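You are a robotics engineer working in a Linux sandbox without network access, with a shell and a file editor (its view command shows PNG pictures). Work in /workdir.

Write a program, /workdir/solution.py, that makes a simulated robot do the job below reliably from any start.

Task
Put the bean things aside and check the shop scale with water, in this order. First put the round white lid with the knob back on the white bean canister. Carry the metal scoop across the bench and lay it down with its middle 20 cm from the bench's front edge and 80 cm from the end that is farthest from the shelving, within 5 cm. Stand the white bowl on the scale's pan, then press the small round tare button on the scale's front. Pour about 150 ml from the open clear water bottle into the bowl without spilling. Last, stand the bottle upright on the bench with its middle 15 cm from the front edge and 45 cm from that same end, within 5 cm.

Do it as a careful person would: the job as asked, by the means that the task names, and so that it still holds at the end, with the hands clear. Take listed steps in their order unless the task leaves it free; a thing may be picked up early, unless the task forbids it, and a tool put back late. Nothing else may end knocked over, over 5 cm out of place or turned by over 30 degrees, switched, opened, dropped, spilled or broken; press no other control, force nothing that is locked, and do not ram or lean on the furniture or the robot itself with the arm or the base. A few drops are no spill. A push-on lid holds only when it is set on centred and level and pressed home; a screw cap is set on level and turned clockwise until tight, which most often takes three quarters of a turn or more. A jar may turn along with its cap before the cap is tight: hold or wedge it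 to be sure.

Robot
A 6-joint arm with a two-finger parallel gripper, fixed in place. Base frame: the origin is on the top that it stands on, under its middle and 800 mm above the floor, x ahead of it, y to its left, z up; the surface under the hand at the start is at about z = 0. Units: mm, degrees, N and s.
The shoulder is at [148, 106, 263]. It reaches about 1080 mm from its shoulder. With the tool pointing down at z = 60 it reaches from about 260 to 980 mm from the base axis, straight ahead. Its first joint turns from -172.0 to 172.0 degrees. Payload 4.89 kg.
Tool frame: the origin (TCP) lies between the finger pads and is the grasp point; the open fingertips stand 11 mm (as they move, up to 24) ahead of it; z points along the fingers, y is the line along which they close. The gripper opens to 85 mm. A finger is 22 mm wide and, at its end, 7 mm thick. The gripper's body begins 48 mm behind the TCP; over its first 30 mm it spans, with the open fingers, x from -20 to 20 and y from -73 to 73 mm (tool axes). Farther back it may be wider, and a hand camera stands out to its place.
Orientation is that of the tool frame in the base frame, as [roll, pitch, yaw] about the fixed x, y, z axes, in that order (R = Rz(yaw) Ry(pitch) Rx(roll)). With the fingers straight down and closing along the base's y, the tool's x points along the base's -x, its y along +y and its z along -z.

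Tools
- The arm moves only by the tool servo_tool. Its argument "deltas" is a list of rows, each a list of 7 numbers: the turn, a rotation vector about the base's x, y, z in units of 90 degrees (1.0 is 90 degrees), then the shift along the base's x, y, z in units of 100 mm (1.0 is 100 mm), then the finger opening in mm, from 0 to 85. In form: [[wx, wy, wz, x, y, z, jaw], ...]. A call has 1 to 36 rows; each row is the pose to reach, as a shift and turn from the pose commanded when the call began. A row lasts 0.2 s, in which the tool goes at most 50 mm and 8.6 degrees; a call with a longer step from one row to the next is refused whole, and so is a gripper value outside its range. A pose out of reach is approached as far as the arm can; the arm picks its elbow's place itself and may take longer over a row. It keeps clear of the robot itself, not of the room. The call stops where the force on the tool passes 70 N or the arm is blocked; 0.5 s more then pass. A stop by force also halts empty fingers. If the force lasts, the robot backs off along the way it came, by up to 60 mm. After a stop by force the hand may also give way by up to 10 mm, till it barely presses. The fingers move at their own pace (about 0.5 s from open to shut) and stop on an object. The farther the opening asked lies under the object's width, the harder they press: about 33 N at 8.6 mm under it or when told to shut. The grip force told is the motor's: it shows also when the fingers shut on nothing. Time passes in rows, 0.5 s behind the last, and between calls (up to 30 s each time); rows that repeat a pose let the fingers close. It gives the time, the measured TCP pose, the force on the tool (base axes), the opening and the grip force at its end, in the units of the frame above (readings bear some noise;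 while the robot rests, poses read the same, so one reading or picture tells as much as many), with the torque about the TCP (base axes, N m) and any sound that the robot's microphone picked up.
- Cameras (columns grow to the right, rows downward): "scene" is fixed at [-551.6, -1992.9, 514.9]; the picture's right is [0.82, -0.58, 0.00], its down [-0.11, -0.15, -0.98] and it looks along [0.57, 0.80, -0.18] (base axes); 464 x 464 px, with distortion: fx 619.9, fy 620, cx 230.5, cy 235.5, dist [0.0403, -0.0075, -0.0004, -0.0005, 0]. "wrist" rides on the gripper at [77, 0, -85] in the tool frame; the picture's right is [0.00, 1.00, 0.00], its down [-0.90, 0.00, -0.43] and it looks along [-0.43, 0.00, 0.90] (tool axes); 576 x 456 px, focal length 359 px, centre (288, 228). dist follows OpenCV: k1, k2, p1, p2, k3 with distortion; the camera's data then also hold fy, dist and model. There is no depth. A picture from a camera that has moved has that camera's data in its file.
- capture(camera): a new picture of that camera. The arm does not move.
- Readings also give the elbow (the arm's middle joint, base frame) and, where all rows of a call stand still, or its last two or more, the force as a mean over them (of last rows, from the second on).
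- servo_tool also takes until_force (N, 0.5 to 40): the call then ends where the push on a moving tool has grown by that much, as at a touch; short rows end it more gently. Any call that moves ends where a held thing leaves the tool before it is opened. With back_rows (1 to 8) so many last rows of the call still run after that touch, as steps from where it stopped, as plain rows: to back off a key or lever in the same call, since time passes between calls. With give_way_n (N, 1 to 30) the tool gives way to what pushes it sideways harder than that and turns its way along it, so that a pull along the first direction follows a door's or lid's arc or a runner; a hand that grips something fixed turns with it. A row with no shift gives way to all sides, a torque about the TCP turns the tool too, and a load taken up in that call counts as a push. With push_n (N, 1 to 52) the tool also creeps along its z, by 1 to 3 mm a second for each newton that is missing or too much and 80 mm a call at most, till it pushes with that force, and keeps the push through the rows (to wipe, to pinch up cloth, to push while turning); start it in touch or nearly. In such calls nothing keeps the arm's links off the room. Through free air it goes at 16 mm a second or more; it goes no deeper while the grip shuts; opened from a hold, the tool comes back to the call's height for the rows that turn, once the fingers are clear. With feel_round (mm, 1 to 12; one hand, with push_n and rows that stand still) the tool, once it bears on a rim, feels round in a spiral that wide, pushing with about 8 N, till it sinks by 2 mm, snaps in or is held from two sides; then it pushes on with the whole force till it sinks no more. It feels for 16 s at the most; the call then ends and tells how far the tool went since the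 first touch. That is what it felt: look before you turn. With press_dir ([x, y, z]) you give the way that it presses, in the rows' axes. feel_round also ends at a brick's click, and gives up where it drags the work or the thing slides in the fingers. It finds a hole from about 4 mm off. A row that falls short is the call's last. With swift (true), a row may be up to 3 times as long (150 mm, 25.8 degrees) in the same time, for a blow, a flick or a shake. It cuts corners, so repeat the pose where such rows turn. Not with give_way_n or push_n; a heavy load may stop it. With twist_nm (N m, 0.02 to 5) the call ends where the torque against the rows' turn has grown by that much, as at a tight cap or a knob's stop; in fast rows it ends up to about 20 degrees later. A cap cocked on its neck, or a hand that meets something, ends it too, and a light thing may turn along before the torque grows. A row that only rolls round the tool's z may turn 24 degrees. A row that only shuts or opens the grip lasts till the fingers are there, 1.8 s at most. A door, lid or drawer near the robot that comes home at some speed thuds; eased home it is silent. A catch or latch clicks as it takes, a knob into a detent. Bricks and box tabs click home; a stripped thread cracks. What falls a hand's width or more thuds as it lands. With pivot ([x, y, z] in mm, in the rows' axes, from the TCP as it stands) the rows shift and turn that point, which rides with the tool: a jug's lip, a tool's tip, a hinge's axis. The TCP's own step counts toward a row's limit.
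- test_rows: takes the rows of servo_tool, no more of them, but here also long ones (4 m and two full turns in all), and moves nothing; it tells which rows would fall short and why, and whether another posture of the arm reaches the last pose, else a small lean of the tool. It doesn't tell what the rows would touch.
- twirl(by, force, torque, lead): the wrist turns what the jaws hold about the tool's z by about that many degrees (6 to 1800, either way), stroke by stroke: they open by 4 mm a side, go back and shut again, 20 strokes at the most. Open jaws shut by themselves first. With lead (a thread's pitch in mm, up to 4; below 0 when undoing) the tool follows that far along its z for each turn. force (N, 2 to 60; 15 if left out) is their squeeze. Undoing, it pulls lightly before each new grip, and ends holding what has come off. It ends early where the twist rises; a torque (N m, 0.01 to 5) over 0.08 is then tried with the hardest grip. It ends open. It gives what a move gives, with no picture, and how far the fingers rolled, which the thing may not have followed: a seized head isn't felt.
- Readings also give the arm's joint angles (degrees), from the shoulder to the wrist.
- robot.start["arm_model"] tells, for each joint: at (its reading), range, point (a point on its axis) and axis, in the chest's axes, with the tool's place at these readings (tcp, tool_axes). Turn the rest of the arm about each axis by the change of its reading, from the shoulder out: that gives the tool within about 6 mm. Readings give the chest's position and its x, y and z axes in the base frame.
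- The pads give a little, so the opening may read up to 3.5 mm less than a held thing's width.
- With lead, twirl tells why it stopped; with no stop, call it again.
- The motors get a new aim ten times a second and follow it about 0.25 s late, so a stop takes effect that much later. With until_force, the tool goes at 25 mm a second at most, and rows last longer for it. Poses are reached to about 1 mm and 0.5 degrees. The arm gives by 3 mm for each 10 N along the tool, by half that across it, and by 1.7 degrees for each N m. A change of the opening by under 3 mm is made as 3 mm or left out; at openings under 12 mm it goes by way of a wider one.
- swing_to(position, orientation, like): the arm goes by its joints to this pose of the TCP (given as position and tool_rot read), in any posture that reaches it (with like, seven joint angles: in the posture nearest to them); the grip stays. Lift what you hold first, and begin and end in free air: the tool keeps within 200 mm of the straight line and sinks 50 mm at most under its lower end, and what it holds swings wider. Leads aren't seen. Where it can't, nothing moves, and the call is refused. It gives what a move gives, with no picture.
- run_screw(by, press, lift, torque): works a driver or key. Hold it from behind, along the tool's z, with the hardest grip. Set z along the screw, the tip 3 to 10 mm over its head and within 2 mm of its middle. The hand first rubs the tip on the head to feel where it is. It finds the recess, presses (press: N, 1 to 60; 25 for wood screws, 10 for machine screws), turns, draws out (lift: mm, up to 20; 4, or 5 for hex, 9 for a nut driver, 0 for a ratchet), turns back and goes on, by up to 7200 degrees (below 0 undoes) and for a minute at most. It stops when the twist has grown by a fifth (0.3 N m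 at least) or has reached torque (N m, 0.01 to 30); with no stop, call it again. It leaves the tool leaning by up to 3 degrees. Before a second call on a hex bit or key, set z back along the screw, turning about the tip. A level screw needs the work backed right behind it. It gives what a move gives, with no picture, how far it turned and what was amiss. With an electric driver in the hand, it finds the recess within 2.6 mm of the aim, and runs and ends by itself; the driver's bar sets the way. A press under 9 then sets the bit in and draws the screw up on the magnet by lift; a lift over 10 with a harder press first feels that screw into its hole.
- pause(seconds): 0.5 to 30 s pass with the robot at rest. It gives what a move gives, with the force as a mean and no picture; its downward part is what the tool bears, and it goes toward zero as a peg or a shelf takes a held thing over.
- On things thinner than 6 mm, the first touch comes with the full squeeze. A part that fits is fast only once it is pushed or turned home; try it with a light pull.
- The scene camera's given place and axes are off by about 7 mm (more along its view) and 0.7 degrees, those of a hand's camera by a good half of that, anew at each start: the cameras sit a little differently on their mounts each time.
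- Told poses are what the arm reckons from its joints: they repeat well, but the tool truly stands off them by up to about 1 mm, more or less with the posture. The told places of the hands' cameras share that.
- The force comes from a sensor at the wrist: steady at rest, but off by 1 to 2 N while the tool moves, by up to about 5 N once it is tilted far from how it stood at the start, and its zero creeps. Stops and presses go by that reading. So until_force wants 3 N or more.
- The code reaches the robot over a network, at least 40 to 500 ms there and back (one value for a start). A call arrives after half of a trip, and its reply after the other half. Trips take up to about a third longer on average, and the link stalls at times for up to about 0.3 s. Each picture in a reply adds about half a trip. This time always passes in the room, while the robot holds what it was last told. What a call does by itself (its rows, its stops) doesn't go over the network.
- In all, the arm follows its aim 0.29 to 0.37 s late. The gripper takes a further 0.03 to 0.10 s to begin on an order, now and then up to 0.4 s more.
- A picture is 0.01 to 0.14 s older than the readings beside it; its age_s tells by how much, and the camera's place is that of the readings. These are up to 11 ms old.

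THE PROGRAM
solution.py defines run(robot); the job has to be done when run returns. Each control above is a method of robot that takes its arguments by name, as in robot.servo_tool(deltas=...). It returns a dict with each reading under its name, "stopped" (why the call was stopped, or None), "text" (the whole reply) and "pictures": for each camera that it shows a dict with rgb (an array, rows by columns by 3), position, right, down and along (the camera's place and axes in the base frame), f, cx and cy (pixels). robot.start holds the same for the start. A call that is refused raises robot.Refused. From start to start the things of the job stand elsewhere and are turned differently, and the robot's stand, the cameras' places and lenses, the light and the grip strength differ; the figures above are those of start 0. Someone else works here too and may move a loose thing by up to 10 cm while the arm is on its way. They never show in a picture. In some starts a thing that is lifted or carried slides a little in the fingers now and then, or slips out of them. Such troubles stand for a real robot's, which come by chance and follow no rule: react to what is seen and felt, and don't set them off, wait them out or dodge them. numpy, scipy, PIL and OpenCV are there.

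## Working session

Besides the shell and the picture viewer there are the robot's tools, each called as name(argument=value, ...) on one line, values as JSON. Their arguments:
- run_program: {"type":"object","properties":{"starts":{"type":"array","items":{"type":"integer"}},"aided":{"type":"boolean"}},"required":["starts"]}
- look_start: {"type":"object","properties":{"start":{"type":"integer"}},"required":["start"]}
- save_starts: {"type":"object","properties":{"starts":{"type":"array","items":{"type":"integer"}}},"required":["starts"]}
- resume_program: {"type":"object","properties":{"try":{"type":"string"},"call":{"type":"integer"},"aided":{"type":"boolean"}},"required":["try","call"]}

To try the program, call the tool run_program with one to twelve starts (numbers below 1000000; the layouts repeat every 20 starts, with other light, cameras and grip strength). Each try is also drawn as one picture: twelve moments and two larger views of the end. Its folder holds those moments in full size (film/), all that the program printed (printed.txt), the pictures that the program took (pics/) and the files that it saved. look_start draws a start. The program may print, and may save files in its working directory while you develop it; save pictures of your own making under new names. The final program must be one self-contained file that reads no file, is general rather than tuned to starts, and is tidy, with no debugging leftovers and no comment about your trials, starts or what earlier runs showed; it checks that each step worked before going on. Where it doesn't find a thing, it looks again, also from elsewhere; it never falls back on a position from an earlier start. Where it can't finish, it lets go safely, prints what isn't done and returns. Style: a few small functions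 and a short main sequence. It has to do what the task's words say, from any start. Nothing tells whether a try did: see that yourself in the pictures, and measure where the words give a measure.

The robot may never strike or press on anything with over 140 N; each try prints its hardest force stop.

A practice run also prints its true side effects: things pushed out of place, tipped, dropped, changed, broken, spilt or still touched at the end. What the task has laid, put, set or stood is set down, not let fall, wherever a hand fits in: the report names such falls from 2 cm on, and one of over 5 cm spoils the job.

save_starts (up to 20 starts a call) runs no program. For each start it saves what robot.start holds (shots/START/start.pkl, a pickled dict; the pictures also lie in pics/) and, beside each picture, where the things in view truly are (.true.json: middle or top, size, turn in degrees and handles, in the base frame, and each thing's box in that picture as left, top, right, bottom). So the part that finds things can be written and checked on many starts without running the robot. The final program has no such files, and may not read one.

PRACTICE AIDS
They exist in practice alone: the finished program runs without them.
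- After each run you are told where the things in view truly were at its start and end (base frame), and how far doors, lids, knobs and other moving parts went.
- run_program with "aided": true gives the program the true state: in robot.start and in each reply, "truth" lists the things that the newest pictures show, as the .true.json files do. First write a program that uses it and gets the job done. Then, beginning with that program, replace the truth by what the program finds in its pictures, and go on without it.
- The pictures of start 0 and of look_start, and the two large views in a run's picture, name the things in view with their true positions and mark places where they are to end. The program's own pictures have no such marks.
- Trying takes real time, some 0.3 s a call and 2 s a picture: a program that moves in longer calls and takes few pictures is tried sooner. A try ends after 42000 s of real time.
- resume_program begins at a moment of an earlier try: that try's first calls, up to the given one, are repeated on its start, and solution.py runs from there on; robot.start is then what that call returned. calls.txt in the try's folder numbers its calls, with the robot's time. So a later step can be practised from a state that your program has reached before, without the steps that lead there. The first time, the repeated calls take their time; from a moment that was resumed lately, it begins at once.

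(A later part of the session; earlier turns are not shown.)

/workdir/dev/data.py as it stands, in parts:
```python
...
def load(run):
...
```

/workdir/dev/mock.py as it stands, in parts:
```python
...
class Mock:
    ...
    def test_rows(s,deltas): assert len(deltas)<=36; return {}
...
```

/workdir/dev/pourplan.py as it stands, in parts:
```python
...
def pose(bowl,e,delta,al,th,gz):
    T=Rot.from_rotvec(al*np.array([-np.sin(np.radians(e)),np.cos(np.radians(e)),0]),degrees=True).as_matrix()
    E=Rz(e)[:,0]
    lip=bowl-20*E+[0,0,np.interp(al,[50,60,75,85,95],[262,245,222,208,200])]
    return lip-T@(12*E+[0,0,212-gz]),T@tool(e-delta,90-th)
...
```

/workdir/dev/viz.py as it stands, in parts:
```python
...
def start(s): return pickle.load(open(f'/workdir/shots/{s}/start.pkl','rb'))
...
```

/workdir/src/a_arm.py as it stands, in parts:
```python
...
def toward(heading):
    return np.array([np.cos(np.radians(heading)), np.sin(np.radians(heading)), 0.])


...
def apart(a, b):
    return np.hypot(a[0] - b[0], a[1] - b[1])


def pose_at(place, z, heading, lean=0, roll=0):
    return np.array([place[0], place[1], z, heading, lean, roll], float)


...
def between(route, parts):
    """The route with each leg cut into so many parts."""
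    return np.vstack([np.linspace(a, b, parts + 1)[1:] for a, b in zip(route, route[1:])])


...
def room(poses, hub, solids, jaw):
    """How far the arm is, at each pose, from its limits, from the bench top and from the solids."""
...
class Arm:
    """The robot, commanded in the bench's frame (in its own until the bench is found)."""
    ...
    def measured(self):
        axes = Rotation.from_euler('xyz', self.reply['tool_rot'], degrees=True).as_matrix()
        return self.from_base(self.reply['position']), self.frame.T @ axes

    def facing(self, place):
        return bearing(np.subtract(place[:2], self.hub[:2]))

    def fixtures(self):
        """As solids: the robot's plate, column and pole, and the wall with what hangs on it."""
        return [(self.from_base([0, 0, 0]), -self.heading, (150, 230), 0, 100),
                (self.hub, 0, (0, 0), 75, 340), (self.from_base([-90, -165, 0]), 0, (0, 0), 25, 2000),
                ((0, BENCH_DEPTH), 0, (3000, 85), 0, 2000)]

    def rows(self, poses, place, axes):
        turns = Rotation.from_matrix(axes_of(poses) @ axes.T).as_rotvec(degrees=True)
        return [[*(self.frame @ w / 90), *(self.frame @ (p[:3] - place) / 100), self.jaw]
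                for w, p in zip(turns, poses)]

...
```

```bash
cd /workdir && cat src/b_const.py src/b_see.py; cat dev/spy.py
```

```text
# ---------------------------------------------------------------- the things

SCOOP_GOAL = np.array([-800., 200., 0.])
BOTTLE_GOAL = np.array([-450., 150., 0.])
NUDGES = np.array([(0, 0), (1, 0), (-1, 0), (0, 1), (0, -1)])
WANTED, CLOSE_ENOUGH = 150, 12      # grams of water
FLOW = 21                           # grams that one more degree of tilt lets out of the bottle, roughly
FIRST_TILT, FIRST_YIELD = 82, 70    # a tilt that lets out about half of what is wanted, or less

# A thing's spot is (x, y, height of its foot, heading); the scale's lies under its tare button.
BUTTON, PAN, DISPLAY = np.array([[0., 0., 66.], [-71., 156., 105.], [-61., 286., 383.]])
PANEL = np.array([0., -.51, .86])
KNOB_HEIGHT, LID_SEAT, BOTTLE_LEAN = 39, 106, 63

# Blocks that enclose a thing: offset, half sides, corner radius, height.
OUTLINES = {
    'canister': [((0, 0), (0, 0), 64, 120)],
    'lid': [((0, 0), (0, 0), 66, 24), ((0, 0), (0, 0), 11, 44)],
    'scoop': [((0, 0), (75, 0), 38, 41)],
    'bowl': [((0, 0), (0, 0), 75, 68)],
    'bottle': [((0, 0), (0, 0), 32, 165), ((0, 0), (0, 0), 16, 213)],
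    'stamp': [((0, 0), (0, 0), 22, 78)],
    'scale': [((-61, 305), (75, 25), 0, 430), ((-61, 170), (160, 125), 0, 105), ((-61, 10), (160, 40), 0, 66)],
}
# Balls that enclose a carried thing: x, y, z, radius.
BULKS = {
    'lid': [(*48 * toward(angle)[:2], 12, 19) for angle in range(0, 360, 30)],
    'scoop': [(x, 0, 20, 38) for x in (-72, -42, -12)] + [(x, 0, 25, 13) for x in (50, 75, 100)],
    'bowl': [(*55 * toward(angle)[:2], 52, 21) for angle in range(0, 360, 30)] + [(0, 0, 35, 42)],
    'bottle': [(0, 0, z, 35) for z in (5, 40, 80, 120)] + [(0, 0, 160, 26), (0, 0, 200, 16)],
}
# The opening to ask for, and the least and most at which the thing is held.
GRIPS = {'lid': (0, 10, 26), 'scoop': (0, 9, 79), 'bowl': (0, 2, 14), 'bottle': (56, 52, 66)}
LIGHT_GRIP = 9.5                    # enough to hold the thin bottle, and well short of crushing it
# Survey poses: distance from the arm's hub along the bench, y, z, heading, lean.
VANTAGES = [(340, 320, 560, 0, -18), (660, 280, 480, 0, -8), (520, 480, 500, 20, -10),
            (520, 150, 500, -20, -10), (330, 400, 500, 60, -10), (330, 250, 500, -60, -10)]

# ---------------------------------------------------------------- seeing

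# In pixels, for the left finger when open: the outline of its tip, and all that it may hide.
FINGERTIP = np.array([(115, 324), (130, 298), (153, 298), (161, 338), (135, 403), (87, 403)])
FINGER = np.array([(-150, 440), (35, 360), (117, 288), (162, 288), (171, 340), (150, 398), (170, 490), (-150, 490)])
FINGERTIP_DEPTH = 115


def ramp(value, none, full):
    return np.clip((value - none) / (full - none), 0, 1)


def wood_colour(rgb):
    pixels = np.float32(rgb).reshape(-1, 3)
    tan = pixels[:, 1] * (pixels[:, 1] - pixels[:, 2])
    return np.median(pixels[tan > np.percentile(tan, 80)], axis=0)


def camera_seat(lights, focal, centre):
    """How far the camera sits off its told place, by where the open fingertips show in many pictures."""
    light = np.minimum(np.log(np.mean(lights, axis=0)), -.6)
    shape = cv2.fillPoly(np.zeros(light.shape, np.float32), [FINGERTIP], 1)
    outline = (cv2.GaussianBlur(shape, (0, 0), 2) - cv2.GaussianBlur(shape, (0, 0), 1))[288:393, 119:172]
    (left_u, left_v), (right_u, right_v) = (
        np.subtract(cv2.minMaxLoc(cv2.matchTemplate(side[258:423, 89:202], outline, cv2.TM_CCORR))[3], (middle, 30))
        for side, middle in ((light, 27), (cv2.flip(light, 1), 33)))
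    nearer = (left_u + right_u) / (150 - centre[0])
    shift = [right_u - left_u, nearer * (298 - centre[1]) - left_v - right_v, nearer * focal]
    return np.array(shift) / 2 * FINGERTIP_DEPTH / focal


class View:
    """A new picture from the hand's camera.

    Its colours are warmth, pinkness and lightness, as logarithms relative to the bench's wood.
    """

    def __init__(self, arm):
        picture = arm.robot.capture(camera='wrist')['pictures']['wrist']
        self.rgb, self.focal, self.centre = np.float32(picture['rgb']), picture['f'], (picture['cx'], picture['cy'])
        if len(arm.woods) < 3:
            arm.woods.append(wood_colour(self.rgb))
        logs = np.log((cv2.GaussianBlur(self.rgb, (0, 0), .8) + 6) / (np.median(arm.woods, axis=0) + 6))
        self.colours = np.float32(logs @ np.array([(1, 0, -1), (1, -2, 1), (1 / 3, 1 / 3, 1 / 3)]).T)
        shut = 85 - arm.reply['opening']
        if shut < 1:
            arm.lights.append(np.exp(self.colours[..., 2]))
        seat = camera_seat(arm.lights, self.focal, self.centre) if arm.lights else np.zeros(3)
        self.axes = arm.frame.T @ np.array([picture['right'], picture['down'], picture['along']]).T
        self.eye = arm.from_base(picture['position']) + self.axes @ seat
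        for side in (1, -1):
            finger = (FINGER + [1.6 * shut, -.3 * shut] - self.centre) * [side, 1] * FINGERTIP_DEPTH
            self.hide((finger - seat[:2] * self.focal) / (FINGERTIP_DEPTH - seat[2]) + self.centre)

    def hide(self, polygon):
        cv2.fillPoly(self.colours, [np.int32(polygon)], (np.nan,) * 3)

    def pixels(self, points):
        seen = np.float32(points - self.eye) @ np.float32(self.axes)
        return np.float32(seen[..., :2] * (self.focal / np.maximum(seen[..., 2:], 1)) + self.centre)

    def sample(self, points):
        """The three colours at a table of points; nan where they are hidden."""
        parts = [cv2.remap(self.colours, self.pixels(points[first:first + 20000]), None, cv2.INTER_LINEAR,
                           borderValue=(np.nan,) * 3) for first in range(0, len(points), 20000)]
        return np.moveaxis(np.vstack(parts), -1, 0)


# Tests of a patch take its colours and give 0 to 1.

def pale(warm, pink, light):
    return ramp(warm, -.08, -.2) * ramp(light, -1.3, -.9)


def tan(warm, pink, light):
    return ramp(warm, .05, .2) * ramp(abs(pink), .3, .15) * ramp(light, -1.4, -1)


def untanned(*colours):
    return 1 - tan(*colours)


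def beany(warm, pink, light):
    return ramp(light, -.9, -1.3) * ramp(pink, .1, .3)


def wooden(warm, pink, light):
    return (ramp(pink + warm / 4, -.07, -.03) * ramp(warm + np.maximum(light, 0), -.18, -.1)
            * ramp(warm, .2, .13) * ramp(light, -.65, -.4))


def olive(warm, pink, light):
    return ramp(pink + warm / 4, -.05, -.08) * ramp(abs(warm), .25, .15) * ramp(light, -.1, -.25)


# Tests of an edge take a function that gives the colours so many steps outside the edge.

def whiter(across):
    warm, _, light = across(-1) - across(1)
    return np.tanh(4 * np.maximum(light, 0) - 7 * warm + 1.5 * np.minimum(light, 0) * (warm > -.05))


def darker(across):
    return np.tanh(2 * (across(1) - across(-1))[2])


def warmer(across):
    return np.tanh(7 * (across(-1) - across(1))[0])


def paler(across):
    return -warmer(across)


def yellow_line(across):
    warm, pink, _ = across(0)[:, None] - np.stack([across(-3.5), across(3.5)], axis=1)
    return np.tanh(4 * np.clip(warm, -1, 3 * np.maximum(-pink, 0))).min(axis=0)


def ring(radius, z, count=12, x=0, y=0):
    """Points round a level circle, with their outward normals."""
    normals = np.array([toward(angle) for angle in np.arange(count) * 360 / count])
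    return np.hstack([normals * radius + (x, y, z), normals])


def disc(z, *radii):
    return np.vstack([ring(radius, z, radius // 2 + 2) for radius in radii])


def mirrored(*corners):
    """Points along an outline that is given for y > 0 and runs along x, with their outward normals."""
    points = between(np.array(corners, float), 3)
    half = np.hstack([points, unit(np.cross(UP, np.gradient(points, axis=0)))])
    return np.vstack([half, half * (1, -1, 1, 1, -1, 1)])


SCOOP_BODY = np.vstack([
    mirrored((-110, 0, 2), (-102, 25, 12), (-85, 36, 25), (-60, 38, 32), (-30, 38, 33), (0, 36.5, 33), (16, 35, 33)),
    mirrored((21, 34, 33), (21, 23, 33), (21, 12, 33))])
SCOOP_HANDLE = mirrored((30, 6.5, 24), (55, 7, 24), (75, 8.5, 24), (98, 9.5, 24), (108, 1, 26))
BUTTON_RIM = ring(9.5, 0, 16) @ np.kron(np.eye(2), turn(toward(0), -30)) + np.r_[BUTTON, 0, 0, 0]

# How a thing looks: the step of the search, the heights it may stand at, the least score that counts,
# its patches and its edges. A patch or an edge is (test, points, the least mean that will do).
LOOKS = {
    'canister': (6, (0,), .3, [(beany, disc(120, 25, 50), .5)], [(darker, ring(61, 120, 64), .5)]),
    'lid': (4, (0, LID_SEAT), .4, [(pale, ring(52, 20), .7), (tan, ring(4, 42, 5), .4)],
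            [(whiter, ring(65.5, 15, 48), .35), (warmer, ring(10.5, 41, 24), .4)]),
    'bowl': (5, (0, PAN[2]), .63, [(pale, ring(60, 68), .6), (untanned, disc(68, 4, 13, 22, 31, 40, 49), .98)],
             [(whiter, ring(75, 68, 64), .45)]),
    'scoop': (6, (0,), .25, [(pale, np.vstack([ring(18, 20, 4, x) for x in (-70, -10)]), .6),
                             (pale, np.vstack([ring(0, 24, 1, x) for x in (45, 60, 75, 90)]), .4)],
              [(paler, SCOOP_BODY, .4), (paler, SCOOP_HANDLE, .3)]),
    'bottle': (2, (0,), .06, [], [(yellow_line, ring(14.8, 199.5, count), .1) for count in (8, 32)]),
    'stamp': (3, (0,), .4, [(tan, disc(40, 6, 14, 22), .55), (wooden, ring(45, 10), .4)], []),
    'scale': (3, (0,), .15, [(pale, ring(18, 66, 6), .7), (wooden, ring(20, 0, 6, -20, -85), .5),
                            (pale, np.vstack([ring(30, 60, 6, x, 10) for x in (-170, -110, -50, 30)]), .9)],
              [(darker, BUTTON_RIM[half], .25) for half in (slice(8), slice(8, 16))]),
}


def rate(view, name, spots, reach, strict):
    """How well a thing fits at spots of one heading, from 0 to 1. Edges are felt within the reach.

    If strict, each patch and edge has to show and to pass; else it is mainly the edges in view that count.
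    """
    *_, patches, edges = LOOKS[name]
    scores, axes = np.ones(len(spots)), turn(UP, spots[0, 3]).T
    for number, (test, points, least) in enumerate(patches + edges):
        if not scores.any():
            break
        places, step = spots[scores > 0, None, :3] + points[:, :3] @ axes, reach * points[:, 3:] @ axes
        is_patch = number < len(patches)
        values = test(*view.sample(places)) if is_patch else test(lambda by: view.sample(places + by * step))
        shown = np.isfinite(values).mean(axis=1)
        mean = np.nansum(values, axis=1) / len(points) / np.maximum(shown, .3)
        lenient = np.where(shown < .3, .6, .9 + .1 * mean if is_patch else np.maximum(mean, .02))
        scores[scores > 0] *= mean * (mean > least) * (.8 + .2 * shown) if strict else lenient
    return scores


def best_fit(view, name, spot, spans, reach, strict):
    """The best of the spots that lie so far in x, y, z and heading from a given one, and its score."""
    grid = spot + np.stack(np.meshgrid(*spans, indexing='ij'), axis=-1).swapaxes(0, 3)
    scores = np.array([rate(view, name, spots.reshape(-1, 4), reach, strict) for spots in grid])
    return grid.reshape(-1, 4)[scores.argmax()], scores.max()


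def refine(view, name, spot, rises=(0,)):
    """The spot within a centimetre of a given one where a thing fits best, and its score."""
    for fine, reach in ((np.arange(-4, 5) * 2, 2.2), (np.arange(-4, 5) / 2, 1.5)):
        spans = fine, fine, np.multiply(rises, fine[-1] / 8), fine if name == 'scoop' else [0]
        spot, score = best_fit(view, name, spot, spans, reach, False)
    return spot, score


def find(view, name, near=None):
    """The spot where a thing shows, anywhere on the bench or near a spot, and a score: 0 if it does not."""
    step, feet, least, _, _ = LOOKS[name]
    if near is None:
        near, spans = np.zeros(4), (np.arange(-1300, 0, step), np.arange(0, BENCH_DEPTH, step), feet)
    else:
        least, spans = .8 * least, (np.arange(-120, 121, step), np.arange(-120, 121, step), [0])
    headings = np.arange(0, 360, 10) if name == 'scoop' else [0]
    spot, score = best_fit(view, name, near, (*spans, headings), .6 * step + .6, True)
    return (refine(view, name, spot)[0], score) if score > least else (None, 0)


def fit_bench(view):
    """The bench's far front corner and its heading, from where its wood and the floor before it show."""
    points = (view.eye + np.random.default_rng(0).uniform(-900, 900, (600, 600, 3))) * (1, 1, 0)
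    points = points[np.isfinite(view.sample(points)[0])][:, None]
    wood, floor = wooden(*view.sample(points)), olive(*view.sample(points))
    if not (wood.sum() > 6000 and floor.sum() > 2000):
        return None

    def border(heading, votes):
        """The level along a heading that has the most votes behind it."""
        levels = np.arange(-2000, 2001, 2)
        total = np.cumsum(np.histogram(points @ toward(heading), levels, weights=votes)[0])
        return total.max(), heading, levels[1 + total.argmax()]
    _, rough, _ = max(border(heading, floor - wood) for heading in np.arange(0, 181, 2))
    _, across, front = max(border(heading, floor - wood) for heading in rough + np.arange(-2, 2.1, .2))
    bare = abs(points @ toward(across) - front - 180) < 160
    _, along, end = border(across - 90, (wood - .4) * bare)
    return end * toward(along) + front * toward(across), along


# The display's signs as 8 rows of 6 levels of light.
GLYPHS = {
    '0': '168860 595595 881187 870088 870088 881187 595595 068860',
    '1': '158810 789920 428920 018920 018920 018920 348943 899998',
    '2': '168862 696697 441287 001695 027961 278410 797555 788898',
    '3': '278872 795597 231297 016883 015795 330189 895598 278872',
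    '4': '002882 016992 048792 286692 682693 998998 566795 001682',
    '5': '688884 795441 785520 799984 453497 441288 796795 268851',
    '6': '069982 595595 883330 998993 993397 880088 596596 178871',
    '7': '888887 555598 001693 004961 018821 049600 069300 078200',
    '8': '278872 795597 792297 388883 597795 981189 895598 278872',
    '9': '178871 695695 880088 793399 399899 033388 595595 289960',
    'g': '278767 793398 870078 880078 795598 167578 473287 178872',
}


def signs_shown(view, display, level):
    """The signs on the display that are lit to that level, from left to right, each as a coarse bitmap."""
    x, z = np.meshgrid(np.arange(-62, 62, .5), np.arange(19, -29, -.5))
    light = cv2.remap(view.rgb.sum(axis=2), view.pixels(display + np.dstack([x, 0 * x, z])), None, cv2.INTER_LINEAR)
    _, _, boxes, _ = cv2.connectedComponentsWithStats(np.uint8(light > level * np.percentile(light, 99.5)))
    boxes = [box for box in sorted(boxes[1:].tolist()) if box[4] > 60]
    if any(width > height for _, _, width, height, _ in boxes):
        return []
    return [cv2.resize(light[top:top + height, left:left + width], (6, 8), interpolation=cv2.INTER_AREA).ravel()
            for left, top, width, height, _ in boxes]


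def likeness(bitmap, sign):
    return np.corrcoef(bitmap, [int(level) for level in GLYPHS[sign].replace(' ', '')])[0, 1]


def read_display(view, display):
    """The grams that the scale shows, or None."""
    for level in (.62, .7, .54, .78):
        bitmaps = signs_shown(view, display, level)
        digits = [max('0123456789', key=lambda digit: likeness(bitmap, digit)) for bitmap in bitmaps[:-1]]
        if digits and min(map(likeness, bitmaps, digits + ['g'])) > .8:
            return int(''.join(digits))
    return None

# ---- practice shim: logs pictures and truth, changes nothing
import pickle, sys, time
_View=View
class View(_View):
    def __init__(s,arm):
        got={}; real=arm.robot
        class R:
            def capture(_,camera): got.update(real.capture(camera=camera)); return got
        arm.robot=R()
        try: _View.__init__(s,arm)
        finally: arm.robot=real
        f=sys._getframe(1); tag=[]; name=f.f_locals.get('name','') if f.f_code.co_name in ('inspect','check_place') else ''
        while f.f_code.co_name!='run': tag.append(f.f_code.co_name); f=f.f_back
        p=got['pictures']['wrist']
        pickle.dump(dict(tag=('glance:'+name+'<' if name else '')+'<'.join(tag),truth=got.get('truth',[]),pose=arm.pose.copy(),origin=arm.origin,heading=arm.heading,jaw=arm.reply['opening'],time=arm.reply['time_s'],real=time.time(),spot=sys._getframe(1).f_locals.get('spot'),meta={k:v for k,v in p.items() if k!='rgb'},png=cv2.imencode('.png',p['rgb'])[1].tobytes()),open('log.pkl','ab'))
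_refine=refine
def refine(view,name,spot,**k):
    r=_refine(view,name,spot,**k); c=sys._getframe(1).f_code.co_name
    if c=='check_place' and r[1]<dict(lid=.75,bowl=.7,scoop=.2,bottle=.1)[name]: print(f'{name[:3]}{r[1]:.2f}/{apart(r[0],spot):.0f}',end=' ')
    if c=='aim_lid': print('inhand',np.round(r[0]-spot,1)[:3],round(r[1],2),end=' ')
    return r
_lower=lower
def lower(arm,pose):
    r=_lower(arm,pose); print('touch' if r else 'NOTOUCH',round(arm.measured()[0][2]-pose[2],1)); return r
_read=read_scale
def read_scale(arm,*a):
    g=_read(arm,*a); print(g,'g',end=' '); return 150 if DRY and arm.load else g
_pour=pour_once
def pour_once(arm,things,spot,hold,tilt):
    print('tilt',round(tilt,1),'jaw',arm.reply['opening'],arm.reply['gripper_force'],end=' '); _pour(arm,things,spot,hold,56 if DRY else tilt)
```

```bash
cd /workdir && ls runs/028_start310 && cat runs/028_start310/printed.txt | head -30 && head -20 runs/028_start310/calls.txt
```

```text
calls.txt
film
film.png
pics
printed.txt
solution.py
While finding the bench: a pose was out of reach.
While clearing the hand: a pose was out of reach.
While finding the bench: a pose was out of reach.
While clearing the hand: a pose was out of reach.
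While finding the bench: a pose was out of reach.
While clearing the hand: a pose was out of reach.
While finding the bench: a pose was out of reach.
While clearing the hand: a pose was out of reach.
While finding the bench: a pose was out of reach.
While clearing the hand: a pose was out of reach.
While finding the bench: a pose was out of reach.
While clearing the hand: a pose was out of reach.
Not done: finding the bench; putting the lid on the canister; carrying the scoop across; standing the bowl on the scale; taring the scale; pouring the water and standing the bottle down
1 1.1 s servo_tool
2 2.5 s servo_tool
3 3.6 s servo_tool
4 4.8 s servo_tool
5 6.3 s servo_tool
6 7.5 s servo_tool
7 8.7 s servo_tool
8 10.0 s servo_tool
9 11.2 s servo_tool
10 12.4 s servo_tool
11 13.8 s servo_tool
12 15.0 s servo_tool
13 16.2 s servo_tool
14 17.6 s servo_tool
15 18.8 s servo_tool
16 20.1 s servo_tool
17 21.4 s servo_tool
18 22.7 s servo_tool
```

save_starts(starts=[310,270])

```text
shots/310: start.pkl, pics/000_scene.true.json, pics/000_wrist.true.json
shots/270: start.pkl, pics/000_scene.true.json, pics/000_wrist.true.json
```

```bash
cd /workdir && python3 -c "
import pickle,glob,numpy as np
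import solution as S
for s in sorted(int(p.split('/')[1]) for p in glob.glob('shots/*/start.pkl')):
    d=pickle.load(open(f'shots/{s}/start.pkl','rb'))
    print(s,d['position'],d['tool_rot'],d['joint angles'])
"
```

```text
0 [489.8, -183.2, 407.0] [-180.0, 0.0, 179.9] [-39.8, -5.7, 0.0, 101.1, 95.3, 90.0, -39.7]
1 [262.5, -590.7, 322.6] [-180.0, 0.0, -180.0] [-83.5, 18.0, 0.0, 87.1, 105.2, 90.0, -83.5]
2 [526.5, -294.7, 353.2] [180.0, 0.0, -180.0] [-46.4, 7.3, 0.0, 95.9, 103.2, 90.0, -46.3]
3 [418.6, 154.9, 329.9] [180.0, -0.1, -180.0] [3.3, -15.2, 0.0, 120.1, 104.9, 90.0, 3.3]
4 [552.5, -125.2, 350.0] [-180.0, 0.0, -180.0] [-29.5, 1.4, 0.0, 102.8, 104.2, 90.0, -29.6]
5 [279.6, -486.0, 382.3] [-180.0, 0.0, -180.0] [-80.3, 3.9, 0.0, 95.3, 99.2, 90.0, -80.3]
6 [392.9, -460.7, 323.6] [-180.0, 0.0, -180.0] [-67.8, 10.5, 0.0, 96.5, 107.1, 90.0, -67.8]
7 [496.9, -346.9, 389.7] [-180.0, 0.0, 179.9] [-52.4, 7.2, 0.0, 90.6, 97.8, 90.0, -52.3]
8 [565.3, 114.9, 303.9] [180.0, 0.0, 179.9] [-2.1, 4.7, 0.0, 106.3, 111.0, 90.0, -2.1]
9 [501.2, -301.8, 316.6] [-180.0, 0.0, -180.0] [-48.9, 6.2, 0.0, 102.7, 108.9, 90.0, -48.9]
10 [247.2, 420.9, 408.6] [-180.0, 0.0, -180.0] [49.1, -6.7, 0.0, 101.8, 95.1, 90.0, 49.1]
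11 [426.0, -306.7, 392.2] [-180.0, 0.0, 180.0] [-56.3, -4.1, 0.0, 101.8, 97.7, 90.0, -56.3]
12 [458.8, -370.2, 366.5] [180.0, 0.0, 179.9] [-57.1, 5.8, 0.0, 95.6, 101.4, 90.0, -57.0]
13 [320.6, -294.8, 304.9] [180.0, 0.0, 180.0] [-68.4, -13.6, 0.0, 122.9, 109.3, 90.0, -68.5]
14 [347.5, -448.0, 362.9] [180.0, 0.0, -179.9] [-71.9, 4.3, 0.0, 97.8, 102.1, 90.0, -71.9]
15 [442.9, -355.4, 315.9] [-180.0, 0.0, -180.0] [-57.7, 4.7, 0.0, 104.5, 109.1, 90.0, -57.7]
16 [343.0, -442.4, 336.5] [-180.0, -0.1, 180.0] [-72.1, 4.2, 0.0, 101.8, 106.0, 90.1, -72.2]
17 [511.1, -2.6, 358.7] [-180.0, 0.0, -179.9] [-17.6, -7.0, 0.0, 109.4, 102.4, 90.0, -17.7]
18 [429.0, -169.9, 341.8] [-179.9, 0.0, -179.9] [-44.0, -13.3, 0.0, 117.0, 103.8, 90.0, -44.1]
19 [508.0, -195.1, 312.9] [-180.0, 0.0, -179.9] [-39.5, 0.1, 0.0, 109.7, 109.9, 90.0, -39.5]
20 [466.6, -86.0, 344.5] [180.0, 0.0, 180.0] [-30.8, -11.9, 0.0, 115.5, 103.6, 90.0, -30.8]
21 [92.1, -617.2, 406.2] [-180.0, 0.0, -179.9] [-99.6, 15.3, 0.0, 78.4, 93.7, 90.0, -99.6]
22 [406.2, -371.6, 316.0] [180.0, 0.0, -179.9] [-62.3, 2.7, 0.0, 106.6, 109.3, 90.0, -62.4]
23 [351.6, 343.9, 302.2] [180.0, 0.0, -180.0] [32.4, -4.7, 0.0, 116.0, 111.3, 90.0, 32.4]
24 [353.9, 260.6, 359.9] [-180.0, -0.1, -180.0] [21.6, -15.9, 0.0, 116.1, 100.2, 89.9, 21.5]
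25 [520.5, -351.5, 314.6] [180.0, 0.0, 180.0] [-50.7, 12.3, 0.0, 95.7, 108.1, 90.0, -50.7]
26 [388.3, -353.1, 395.3] [-180.0, 0.0, -179.9] [-63.2, -3.4, 0.0, 100.8, 97.3, 90.0, -63.3]
27 [442.4, 247.2, 383.8] [-179.9, -0.1, 180.0] [15.8, -7.0, 0.0, 105.6, 98.5, 90.0, 15.8]
28 [630.1, -99.4, 373.9] [180.0, 0.0, -180.0] [-23.3, 10.4, 0.0, 89.2, 99.6, 90.0, -23.3]
29 [474.4, -4.8, 409.2] [180.0, 0.0, 180.0] [-19.6, -13.5, 0.0, 107.2, 93.7, 89.9, -19.5]
30 [232.0, 549.1, 345.6] [180.0, 0.0, -180.0] [59.2, 10.7, 0.0, 93.0, 103.7, 90.0, 59.2]
31 [600.9, -208.1, 363.8] [180.0, 0.0, 180.0] [-34.4, 10.7, 0.0, 90.3, 101.0, 90.0, -34.4]
32 [80.3, -481.7, 399.3] [-180.0, 0.0, 180.0] [-103.7, -3.5, 0.0, 100.3, 96.8, 90.0, -103.7]
33 [557.7, -57.7, 342.9] [-180.0, 0.0, -180.0] [-22.1, 0.6, 0.0, 104.6, 105.2, 90.0, -22.1]
34 [468.8, -69.0, 387.9] [-180.0, 0.0, 180.0] [-28.4, -13.2, 0.0, 110.0, 96.8, 90.0, -28.4]
35 [594.3, -247.5, 361.5] [180.0, 0.0, -179.9] [-38.0, 12.0, 0.0, 89.1, 101.1, 90.0, -38.1]
36 [475.7, -185.6, 396.0] [180.0, -0.1, -179.9] [-41.2, -7.3, 0.0, 104.1, 96.7, 90.0, -41.2]
37 [466.8, -126.6, 375.9] [-180.0, 0.0, -179.9] [-35.7, -11.2, 0.0, 110.3, 99.2, 90.0, -35.7]
38 [467.4, -78.7, 375.0] [-180.0, 0.0, -180.0] [-29.8, -12.8, 0.0, 111.7, 98.8, 90.0, -29.8]
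39 [249.4, -436.7, 309.2] [179.9, 0.0, 180.0] [-82.9, -1.4, 0.0, 111.7, 110.3, 90.0, -82.9]
40 [329.7, -423.4, 375.0] [180.0, 0.0, -180.0] [-73.0, -0.3, 0.0, 100.7, 100.4, 90.0, -73.0]
41 [388.9, -402.9, 354.7] [180.0, -0.1, 179.9] [-65.7, 2.9, 0.0, 100.5, 103.3, 90.1, -65.6]
42 [584.5, -198.8, 365.5] [-180.0, 0.0, 180.0] [-34.6, 8.1, 0.0, 93.0, 101.2, 90.0, -34.6]
43 [565.1, 274.1, 306.6] [180.0, 0.1, -180.0] [15.0, 12.1, 0.0, 97.3, 109.4, 90.0, 15.0]
44 [568.0, 202.2, 348.9] [-180.0, 0.0, 180.0] [7.5, 6.7, 0.0, 97.2, 103.9, 90.0, 7.5]
45 [522.9, -348.6, 342.7] [-179.9, 0.0, -180.0] [-50.3, 11.3, 0.0, 92.8, 104.2, 90.0, -50.3]
46 [530.4, -183.4, 387.9] [-180.0, 0.0, -179.9] [-36.7, -0.1, 0.0, 98.7, 98.5, 90.0, -36.8]
47 [434.5, -134.8, 306.5] [180.0, 0.0, -179.9] [-39.4, -13.0, 0.0, 122.1, 109.2, 90.0, -39.5]
48 [427.9, 68.2, 316.5] [180.0, 0.0, -180.0] [-10.5, -17.4, 0.0, 123.7, 106.3, 90.0, -10.5]
49 [468.7, -270.3, 320.2] [-180.0, 0.0, -180.0] [-49.4, 0.0, 0.0, 108.7, 108.7, 90.0, -49.4]
50 [533.8, 334.2, 329.3] [-180.0, 0.0, -180.0] [21.8, 11.9, 0.0, 94.1, 105.9, 89.9, 21.8]
51 [481.5, -336.1, 303.6] [-179.9, 0.1, 179.9] [-53.0, 7.5, 0.0, 103.3, 110.9, 90.0, -52.9]
52 [177.1, -429.6, 378.3] [-180.0, 0.0, -180.0] [-92.3, -8.4, 0.0, 107.7, 99.2, 90.0, -92.2]
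53 [286.7, -513.6, 399.9] [180.0, 0.0, -179.9] [-80.0, 7.5, 0.0, 88.8, 96.3, 90.0, -80.0]
54 [326.2, -339.7, 381.1] [-179.9, 0.0, -179.8] [-70.0, -10.6, 0.0, 109.0, 98.6, 90.0, -70.2]
55 [463.6, 14.6, 397.5] [-180.0, 0.0, -179.9] [-17.3, -15.0, 0.0, 110.0, 95.0, 90.0, -17.4]
56 [550.4, -212.8, 397.9] [-180.0, 0.0, 180.0] [-38.0, 3.8, 0.0, 93.1, 96.9, 90.0, -38.0]
57 [578.1, -202.9, 302.0] [-180.0, 0.1, -180.0] [-35.3, 9.9, 0.0, 100.7, 110.7, 90.0, -35.4]
58 [429.4, -66.9, 350.6] [-180.0, 0.0, -179.9] [-31.2, -18.4, 0.0, 119.2, 100.8, 90.0, -31.2]
59 [182.7, -419.0, 385.9] [-179.9, 0.0, -180.0] [-91.5, -9.9, 0.0, 107.7, 97.9, 90.0, -91.6]
270 [271.8, 507.2, 379.1] [180.0, 0.0, -180.0] [53.2, 6.3, 0.0, 93.1, 99.4, 90.0, 53.2]
310 [5.7, 388.1, 279.1] [180.0, 0.0, 180.0] [77.9, -12.4, 0.0, 126.0, 113.6, 90.0, 77.9]
```

View /workdir/runs/028_start310/film.png

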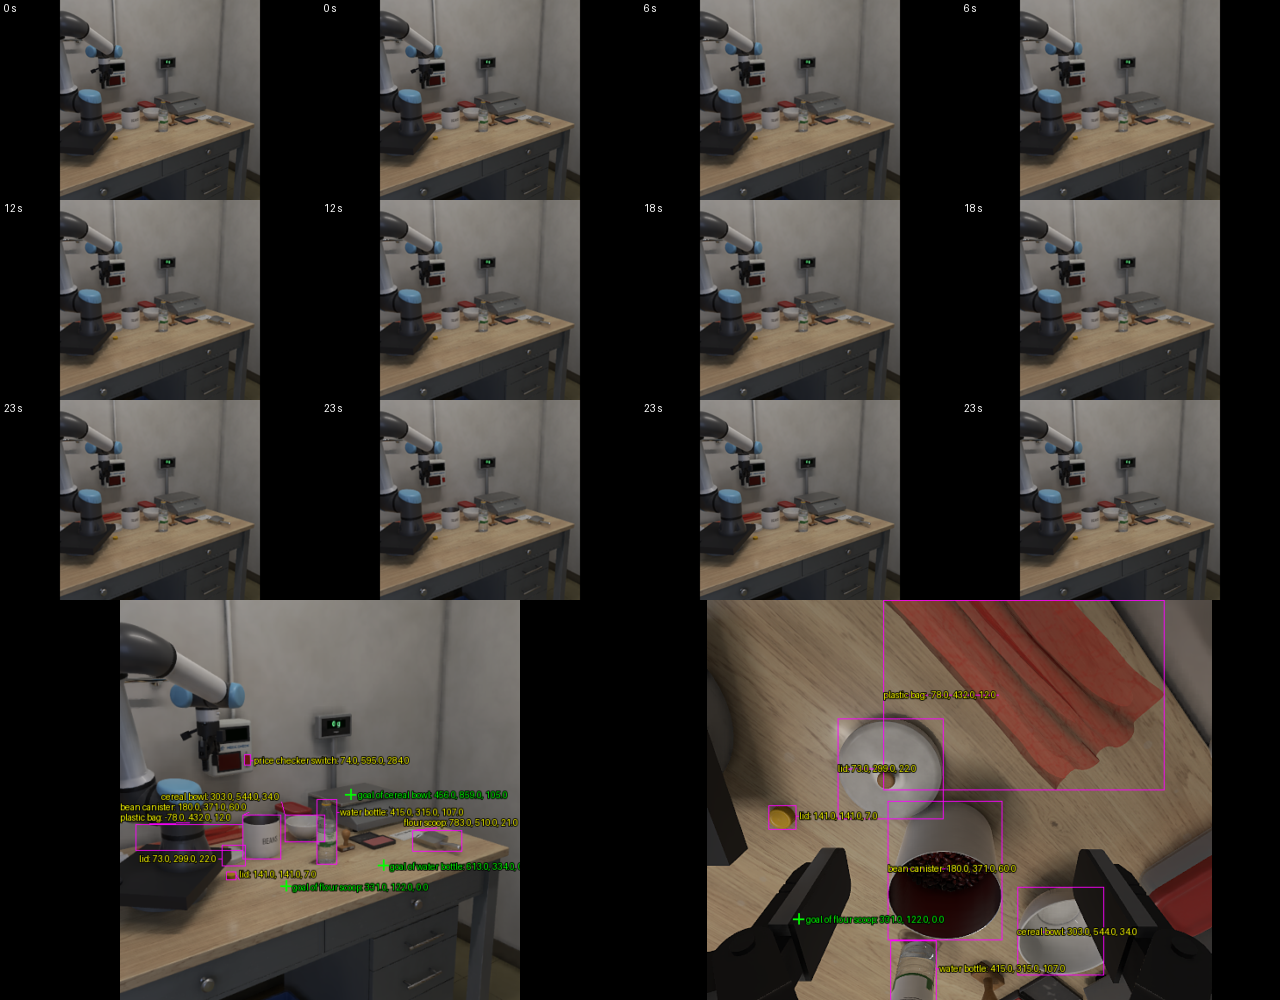

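```bash
cd /workdir && ls shots/310/pics; python3 -c "
import pickle
d=pickle.load(open('shots/310/start.pkl','rb'))
print({k:v for k,v in d.items() if k not in ('pictures',)})
"; cat dev/fake.py; cat dev/mock.py; cat dev/why.py
```

```text
000_scene.json
000_scene.png
000_scene.true.json
000_wrist.json
000_wrist.png
000_wrist.true.json
{'stopped': None, 'text': 'time_s: 0.0\nposition: [5.7, 388.1, 279.1]\ntool_rot: [180.0, 0.0, 180.0]\nforce: [0.0, 0.0, 0.0]\nmoment: [0.0, 0.0, 0.0]\nopening: 85.3\ngripper_force: 0.2\njoint angles: [77.9, -12.4, 0.0, 126.0, 113.6, 90.0, 77.9]\nelbow: [33.9, -87.9, 678.0]\nchest position: [0.0, -0.0, 263.1]\nchest axes: [[1.0, 0.0, 0.0], [0.0, 1.0, 0.0], [0.0, 0.0, 1.0]]', 'time_s': 0.0, 'position': [5.7, 388.1, 279.1], 'tool_rot': [180.0, 0.0, 180.0], 'force': [0.0, 0.0, 0.0], 'moment': [0.0, 0.0, 0.0], 'opening': 85.3, 'gripper_force': 0.2, 'joint angles': [77.9, -12.4, 0.0, 126.0, 113.6, 90.0, 77.9], 'elbow': [33.9, -87.9, 678.0], 'chest position': [0.0, -0.0, 263.1], 'chest axes': [[1.0, 0.0, 0.0], [0.0, 1.0, 0.0], [0.0, 0.0, 1.0]], 'arm_model': {'at': [77.95, -12.39, 0.0, 125.96, 113.62, 89.98, 77.92], 'range': [[-170.0, 170.0], [-95.0, 112.0], [0.0, 0.0], [2.0, 164.0], [-66.0, 273.0], [-170.0, 170.0], [-175.0, 175.0]], 'point': [[60.0, 0.0, 0.0], [-75.0, 28.8, 0.0], [-75.0, 28.8, 0.0], [34.1, -87.7, 415.1], [109.1, 263.7, 258.4], [-15.1, 290.2, 258.4], [5.8, 388.1, 158.4]], 'axis': [[0.0, 0.0, 1.0], [-0.978, 0.2088, 0.0], [0.0, 0.0, 0.0], [-0.978, 0.2088, 0.0], [0.978, -0.2088, 0.0], [-0.2088, -0.978, -0.0007], [-0.0003, 0.0008, -1.0]], 'slides': [False, False, False, False, False, False, False], 'tcp': [5.7, 388.2, 16.4], 'tool_axes': [[-1.0, -0.0005, 0.0003], [-0.0005, 1.0, 0.0008], [-0.0003, 0.0008, -1.0]]}}
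"""Replays a logged picture to the vision code."""
import sys; sys.path.insert(0,'/workdir/dev')
from data import *
import types
S=types.ModuleType('S'); exec(''.join(open('/workdir/src/'+f).read() for f in ('a_arm.py','b_const.py','b_see.py')),S.__dict__)
class FakeArm:
    def __init__(s,E=None):
        s.robot=s
        s.woods,s.lights=[],[]
        for e in (E or [])[:6]: s.view(e)
    def show(s,e,frame=None):
        s.e=e; s.origin,h=frame or (e['o'],e['h']); s.frame=rz(h); s.reply={'opening':e['jaw']}; return s
    def capture(s,camera): return {'pictures':{'wrist':dict(s.e['meta'],rgb=rgb(s.e))}}
    def from_base(s,p): return (np.asarray(p,float)-s.origin)@s.frame
    def view(s,e,frame=None): return S.View(s.show(e,frame))
import sys,time; sys.path.insert(0,'/workdir/dev')
import viz
G={}
exec(''.join(open('/workdir/'+f).read() for f in ('src/a_arm.py','src/b_const.py','src/b_see.py','src/c_job.py','dev/shim.py')),G)
globals().update(G)
class Mock:
    class Refused(Exception): pass
    def __init__(s,k):
        s.start=dict(viz.start(k)); s.p=np.array(s.start['position']); s.R=Rotation.from_euler('xyz',s.start['tool_rot'],degrees=True).as_matrix(); s.t=0; s.calls=0
        th,R,o,yaw=viz.layout(k); th.setdefault('lid132',dict(name='lid',centre=list(o+R@[-57,103,22]),size=[132,132,44],foot_top_z=[0,44])); th['stamp']=dict(name='stamp',centre=list(o+R@[320,-77,39]))
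        s.th={t['name'] if n!='lid132' else 'L':dict(t) for n,t in th.items()}; s.open=85; s.held=None
    def reply(s,**k): return dict(position=s.p,tool_rot=Rotation.from_matrix(s.R).as_euler('xyz',degrees=True),stopped=k.get('stopped'),opening=s.open,gripper_force=20,force=[0,0,0],time_s=s.t,heard='snap click' if k.get('stopped') else '')
    def servo_tool(s,deltas,until_force=None):
        d=np.array(deltas); s.calls+=1; assert len(d)<=36
        Rs=Rotation.from_rotvec(np.vstack([[0,0,0],d[:,:3]])*90,degrees=True); st=np.degrees((Rs[1:]*Rs[:-1].inv()).magnitude()).max(); sp=np.linalg.norm(np.diff(np.vstack([[0,0,0],d[:,3:6]]),axis=0),axis=1).max()*100
        assert st<8.6 and sp<50,(st,sp)
        s.p=s.p+100*d[-1,3:6]; s.R=Rs[-1].as_matrix()@s.R; s.t+=.2*len(d)+.5; jaw=d[-1,6]
        if jaw<s.open-1 and len(d)==2 and s.held is None and s.p[2]<120 and jaw in (0,56):
            n=min(('L','flour scoop','cereal bowl','water bottle'),key=lambda n:abs(apart(s.th[n]['centre'],s.p)-{'cereal bowl':73,'flour scoop':45}.get(n,0))); s.held=n; s.open={'L':21,'flour scoop':18,'cereal bowl':5,'water bottle':58}[n]
            s.rel=[(np.array(x)-s.p)@s.R for x in [s.th[n]['centre']]+s.th[n].get('handles',[])]
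        elif s.held is None or jaw>s.open: s.held=None; s.open=jaw
        if s.held:
            t=s.th[s.held]; t['centre'],*t['handles']=[s.p+s.R@x for x in s.rel]; t['foot_top_z']=[t['centre'][2]-t['size'][2]/2]
        return s.reply(stopped='touch' if until_force and until_force<5 else None)
    def test_rows(s,deltas): assert len(deltas)<=36; return {}
    def pause(s,seconds): s.t+=seconds; return {'mean force':0}
    def capture(s,camera): return dict(truth=list(s.th.values()),pictures={camera:dict(rgb=np.zeros((2,2,3),np.uint8))})
if __name__=='__main__':
  for k in map(int,sys.argv[1:]):
    out=[]; G['print']=lambda *a: out.append(' '.join(map(str,a))) if not str(a[0]).startswith(('  weight','  before','  button','  lid','   moved')) else 0
    t=time.time(); m=Mock(k); G['run'](m); print(k,' | '.join(out).replace('held','').replace('touch -12.0',''),'T',round(m.t),m.calls,round(time.time()-t,1))
import sys; sys.path.insert(0,'/workdir/dev')
from mock import *
def gaps(poses,hub,solids,jaw,load=()):
    centres,radii=balls(poses,hub,jaw,load); out=[(posture(poses,hub)[-1].min(),'slack',int(posture(poses,hub)[-1].argmin()))]
    for place,heading,halves,radius,top in solids:
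        local=(centres-[place[0],place[1],0])@turn(UP,heading); beside=np.linalg.norm(np.maximum(abs(local[...,:2])-halves,0),axis=-1)-radius
        g=np.hypot(np.maximum(beside,0),np.maximum(local[...,2]-top,0))-radii; b,p=np.unravel_index(g.argmin(),g.shape); out.append((g.min(),f'r{radius}h{int(top)} ball{b}',int(p)))
    o=min(out); return f'{o[0]:.0f} {o[1]}@{o[2]}'
old=Arm.go
def choose(self,options,solids,load=()):
    options=list(options); f=sys._getframe(1); who=f.f_code.co_name+':'+str(f.f_locals.get('name'))
    if sys.argv[1]=='fail':
        try: return old(self,options,solids,load)
        except Trouble: sys.stdout.write(who+str(np.round(self.pose))+';')
    if sys.argv[1] in (who,'fail'):
        for cost,jaw,route in options[:int(sys.argv[2])]:
            poses=between([self.pose,self.over(self.pose),self.over(route[0]),*route],4)
            sys.stdout.write(f'{np.round(route[-1][3:]).astype(int)} {gaps(poses[3:],self.hub,solids+self.body(),jaw,load)}; ')
        sys.stdout.write('\n'); raise SystemExit
    return old(self,options,solids,load)
Arm.go=choose; G['print']=lambda *a:0
G['run'](Mock(int(sys.argv[3])))
```

```bash
cd /workdir && cat src/a_arm.py src/b_const.py > solution.py && cat >> solution.py <<'EOF'

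def run(robot):
    arm=Arm(robot)
    f=arm.facing(arm.pose); r=apart(arm.pose,arm.hub); print(f,r,arm.pose)
    for dh,out,z in ((0,r,330),(0,420,279),(0,420,330),(0,450,330),(0,480,330),(-15,420,330),(-15,450,330),(-15,480,330),(-30,480,330),(0,r,279)):
        place=arm.hub+out*toward(f+dh)
        a=pose_at(place,z,arm.pose[3]); b=pose_at(place,560,f+dh,-8)
        P=between([arm.pose,a,b],10)
        rep=robot.test_rows(deltas=arm.rows(P,*arm.measured()))
        fr=room(P,arm.hub,arm.fixtures()[:3],85)
        print(dh,round(out),z,np.round(fr[[0,4,9,12,15,19]]),rep['text'][:260].replace('\n',' | '))
EOF
echo ok
```

```text
ok
```

run_program(starts=[310], aided=true)

```text
start 310: the program ran to its end; ended at 3 s after 10 calls; force stops 0; side effects: none; picture: runs/030_start310/film.png
truly, at the start (base frame, mm): bean canister middle [180.0, 371.0, 60.0], turned 45.0 degrees; flour scoop middle [783.0, 510.0, 21.0], turned -47.0 degrees; packing bench top top [186.0, 267.0, 0.0], turned 45.0 degrees; cereal bowl middle [303.0, 544.0, 34.0], turned -147.0 degrees; shop scale pan top [456.0, 859.0, 105.0], turned 45.0 degrees; water bottle middle [415.0, 315.0, 107.0], turned 33.0 degrees; price checker switch middle [74.0, 595.0, 284.0], turned to -7.0 degrees (shut -7.0, open 7.0); plastic bag middle [-78.0, 432.0, 12.0], its own corners [[96.0, 510.0, 20.0], [-25.0, 614.0, 24.0], [-260.0, 316.0, 11.0], [-173.0, 232.0, 18.0]], 68% lying open; lid middle [73.0, 299.0, 22.0], turned 45.0 degrees; lid middle [141.0, 141.0, 7.0], turned 45.0 degrees
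truly, at the end (base frame, mm): bean canister middle [180.0, 371.0, 60.0], turned 45.0 degrees; flour scoop middle [783.0, 510.0, 21.0], turned -47.0 degrees; packing bench top top [186.0, 267.0, 0.0], turned 45.0 degrees; cereal bowl middle [303.0, 544.0, 34.0], turned -147.0 degrees; shop scale pan top [456.0, 859.0, 105.0], turned 45.0 degrees; water bottle middle [415.0, 315.0, 107.0], turned 33.0 degrees; price checker switch middle [74.0, 595.0, 284.0], turned to -7.0 degrees (shut -7.0, open 7.0); plastic bag middle [-78.0, 432.0, 12.0], its own corners [[96.0, 510.0, 20.0], [-25.0, 614.0, 24.0], [-260.0, 316.0, 11.0], [-173.0, 232.0, 18.0]], 68% lying open; lid middle [73.0, 299.0, 22.0], turned 45.0 degrees; lid middle [141.0, 141.0, 7.0], turned 45.0 degrees
truly, parts that move: price checker switch turns from -7 (shut) to 7 (open) degrees: -7 at the start, -7 to -7 on the way, -7 at the end
97.96468735501742 391.8802112891132 [ 5.7000000e+00  3.8810000e+02  2.7910000e+02 -7.0167093e-15
  0.0000000e+00  0.0000000e+00]
0 392 330 [20. 12.  4. -3. 10. 45.] would fall short: row 4, 5, 6, 7, 8, 9, 10, 11, 12, 13, 14, 15, 16, 17, 18, 19, 20 (row 4: the arm would meet the robot's body; short by 8.0 mm and 0.0 degrees; another posture of the arm reaches the last pose)
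0 420 279 [25. 37. 52. 29. 35. 70.] every row is in reach
0 420 330 [23. 26. 32. 24. 36. 70.] every row is in reach
0 450 330 [26. 42. 62. 54. 65. 97.] every row is in reach
0 480 330 [ 29.  57.  83.  82.  93. 125.] every row is in reach
-15 420 330 [23. 31. 51. 45. 57. 91.] every row is in reach
-15 450 330 [ 26.  47.  82.  74.  86. 120.] every row is in reach
-15 480 330 [ 29.  63.  98. 104. 115. 150.] every row is in reach
-30 480 330 [ 26.  64. 113. 117. 127. 150.] every row is in reach
0 392 279 [22. 22. 22.  1.  8. 45.] would fall short: row 11, 12, 13, 14, 15, 16, 17, 18, 19, 20 (row 11: the arm would meet the robot's body; short by 14.0 mm and 5.0 degrees; another posture of the arm reaches the last pose)
```

save_starts(starts=[500010,500030,500050,500070,500090,500110,500130,500003,500023,500043,500004,500024,500008,500028,500001,500021,500012,500032,500019,500039])

```text
shots/500010: start.pkl, pics/000_scene.true.json, pics/000_wrist.true.json
shots/500030: start.pkl, pics/000_scene.true.json, pics/000_wrist.true.json
shots/500050: start.pkl, pics/000_scene.true.json, pics/000_wrist.true.json
shots/500070: start.pkl, pics/000_scene.true.json, pics/000_wrist.true.json
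shots/500090: start.pkl, pics/000_scene.true.json, pics/000_wrist.true.json
shots/500110: start.pkl, pics/000_scene.true.json, pics/000_wrist.true.json
shots/500130: start.pkl, pics/000_scene.true.json, pics/000_wrist.true.json
shots/500003: start.pkl, pics/000_scene.true.json, pics/000_wrist.true.json
shots/500023: start.pkl, pics/000_scene.true.json, pics/000_wrist.true.json
shots/500043: start.pkl, pics/000_scene.true.json, pics/000_wrist.true.json
shots/500004: start.pkl, pics/000_scene.true.json, pics/000_wrist.true.json
shots/500024: start.pkl, pics/000_scene.true.json, pics/000_wrist.true.json
shots/500008: start.pkl, pics/000_scene.true.json, pics/000_wrist.true.json
shots/500028: start.pkl, pics/000_scene.true.json, pics/000_wrist.true.json
shots/500001: start.pkl, pics/000_scene.true.json, pics/000_wrist.true.json
shots/500021: start.pkl, pics/000_scene.true.json, pics/000_wrist.true.json
shots/500012: start.pkl, pics/000_scene.true.json, pics/000_wrist.true.json
shots/500032: start.pkl, pics/000_scene.true.json, pics/000_wrist.true.json
shots/500019: start.pkl, pics/000_scene.true.json, pics/000_wrist.true.json
shots/500039: start.pkl, pics/000_scene.true.json, pics/000_wrist.true.json
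```

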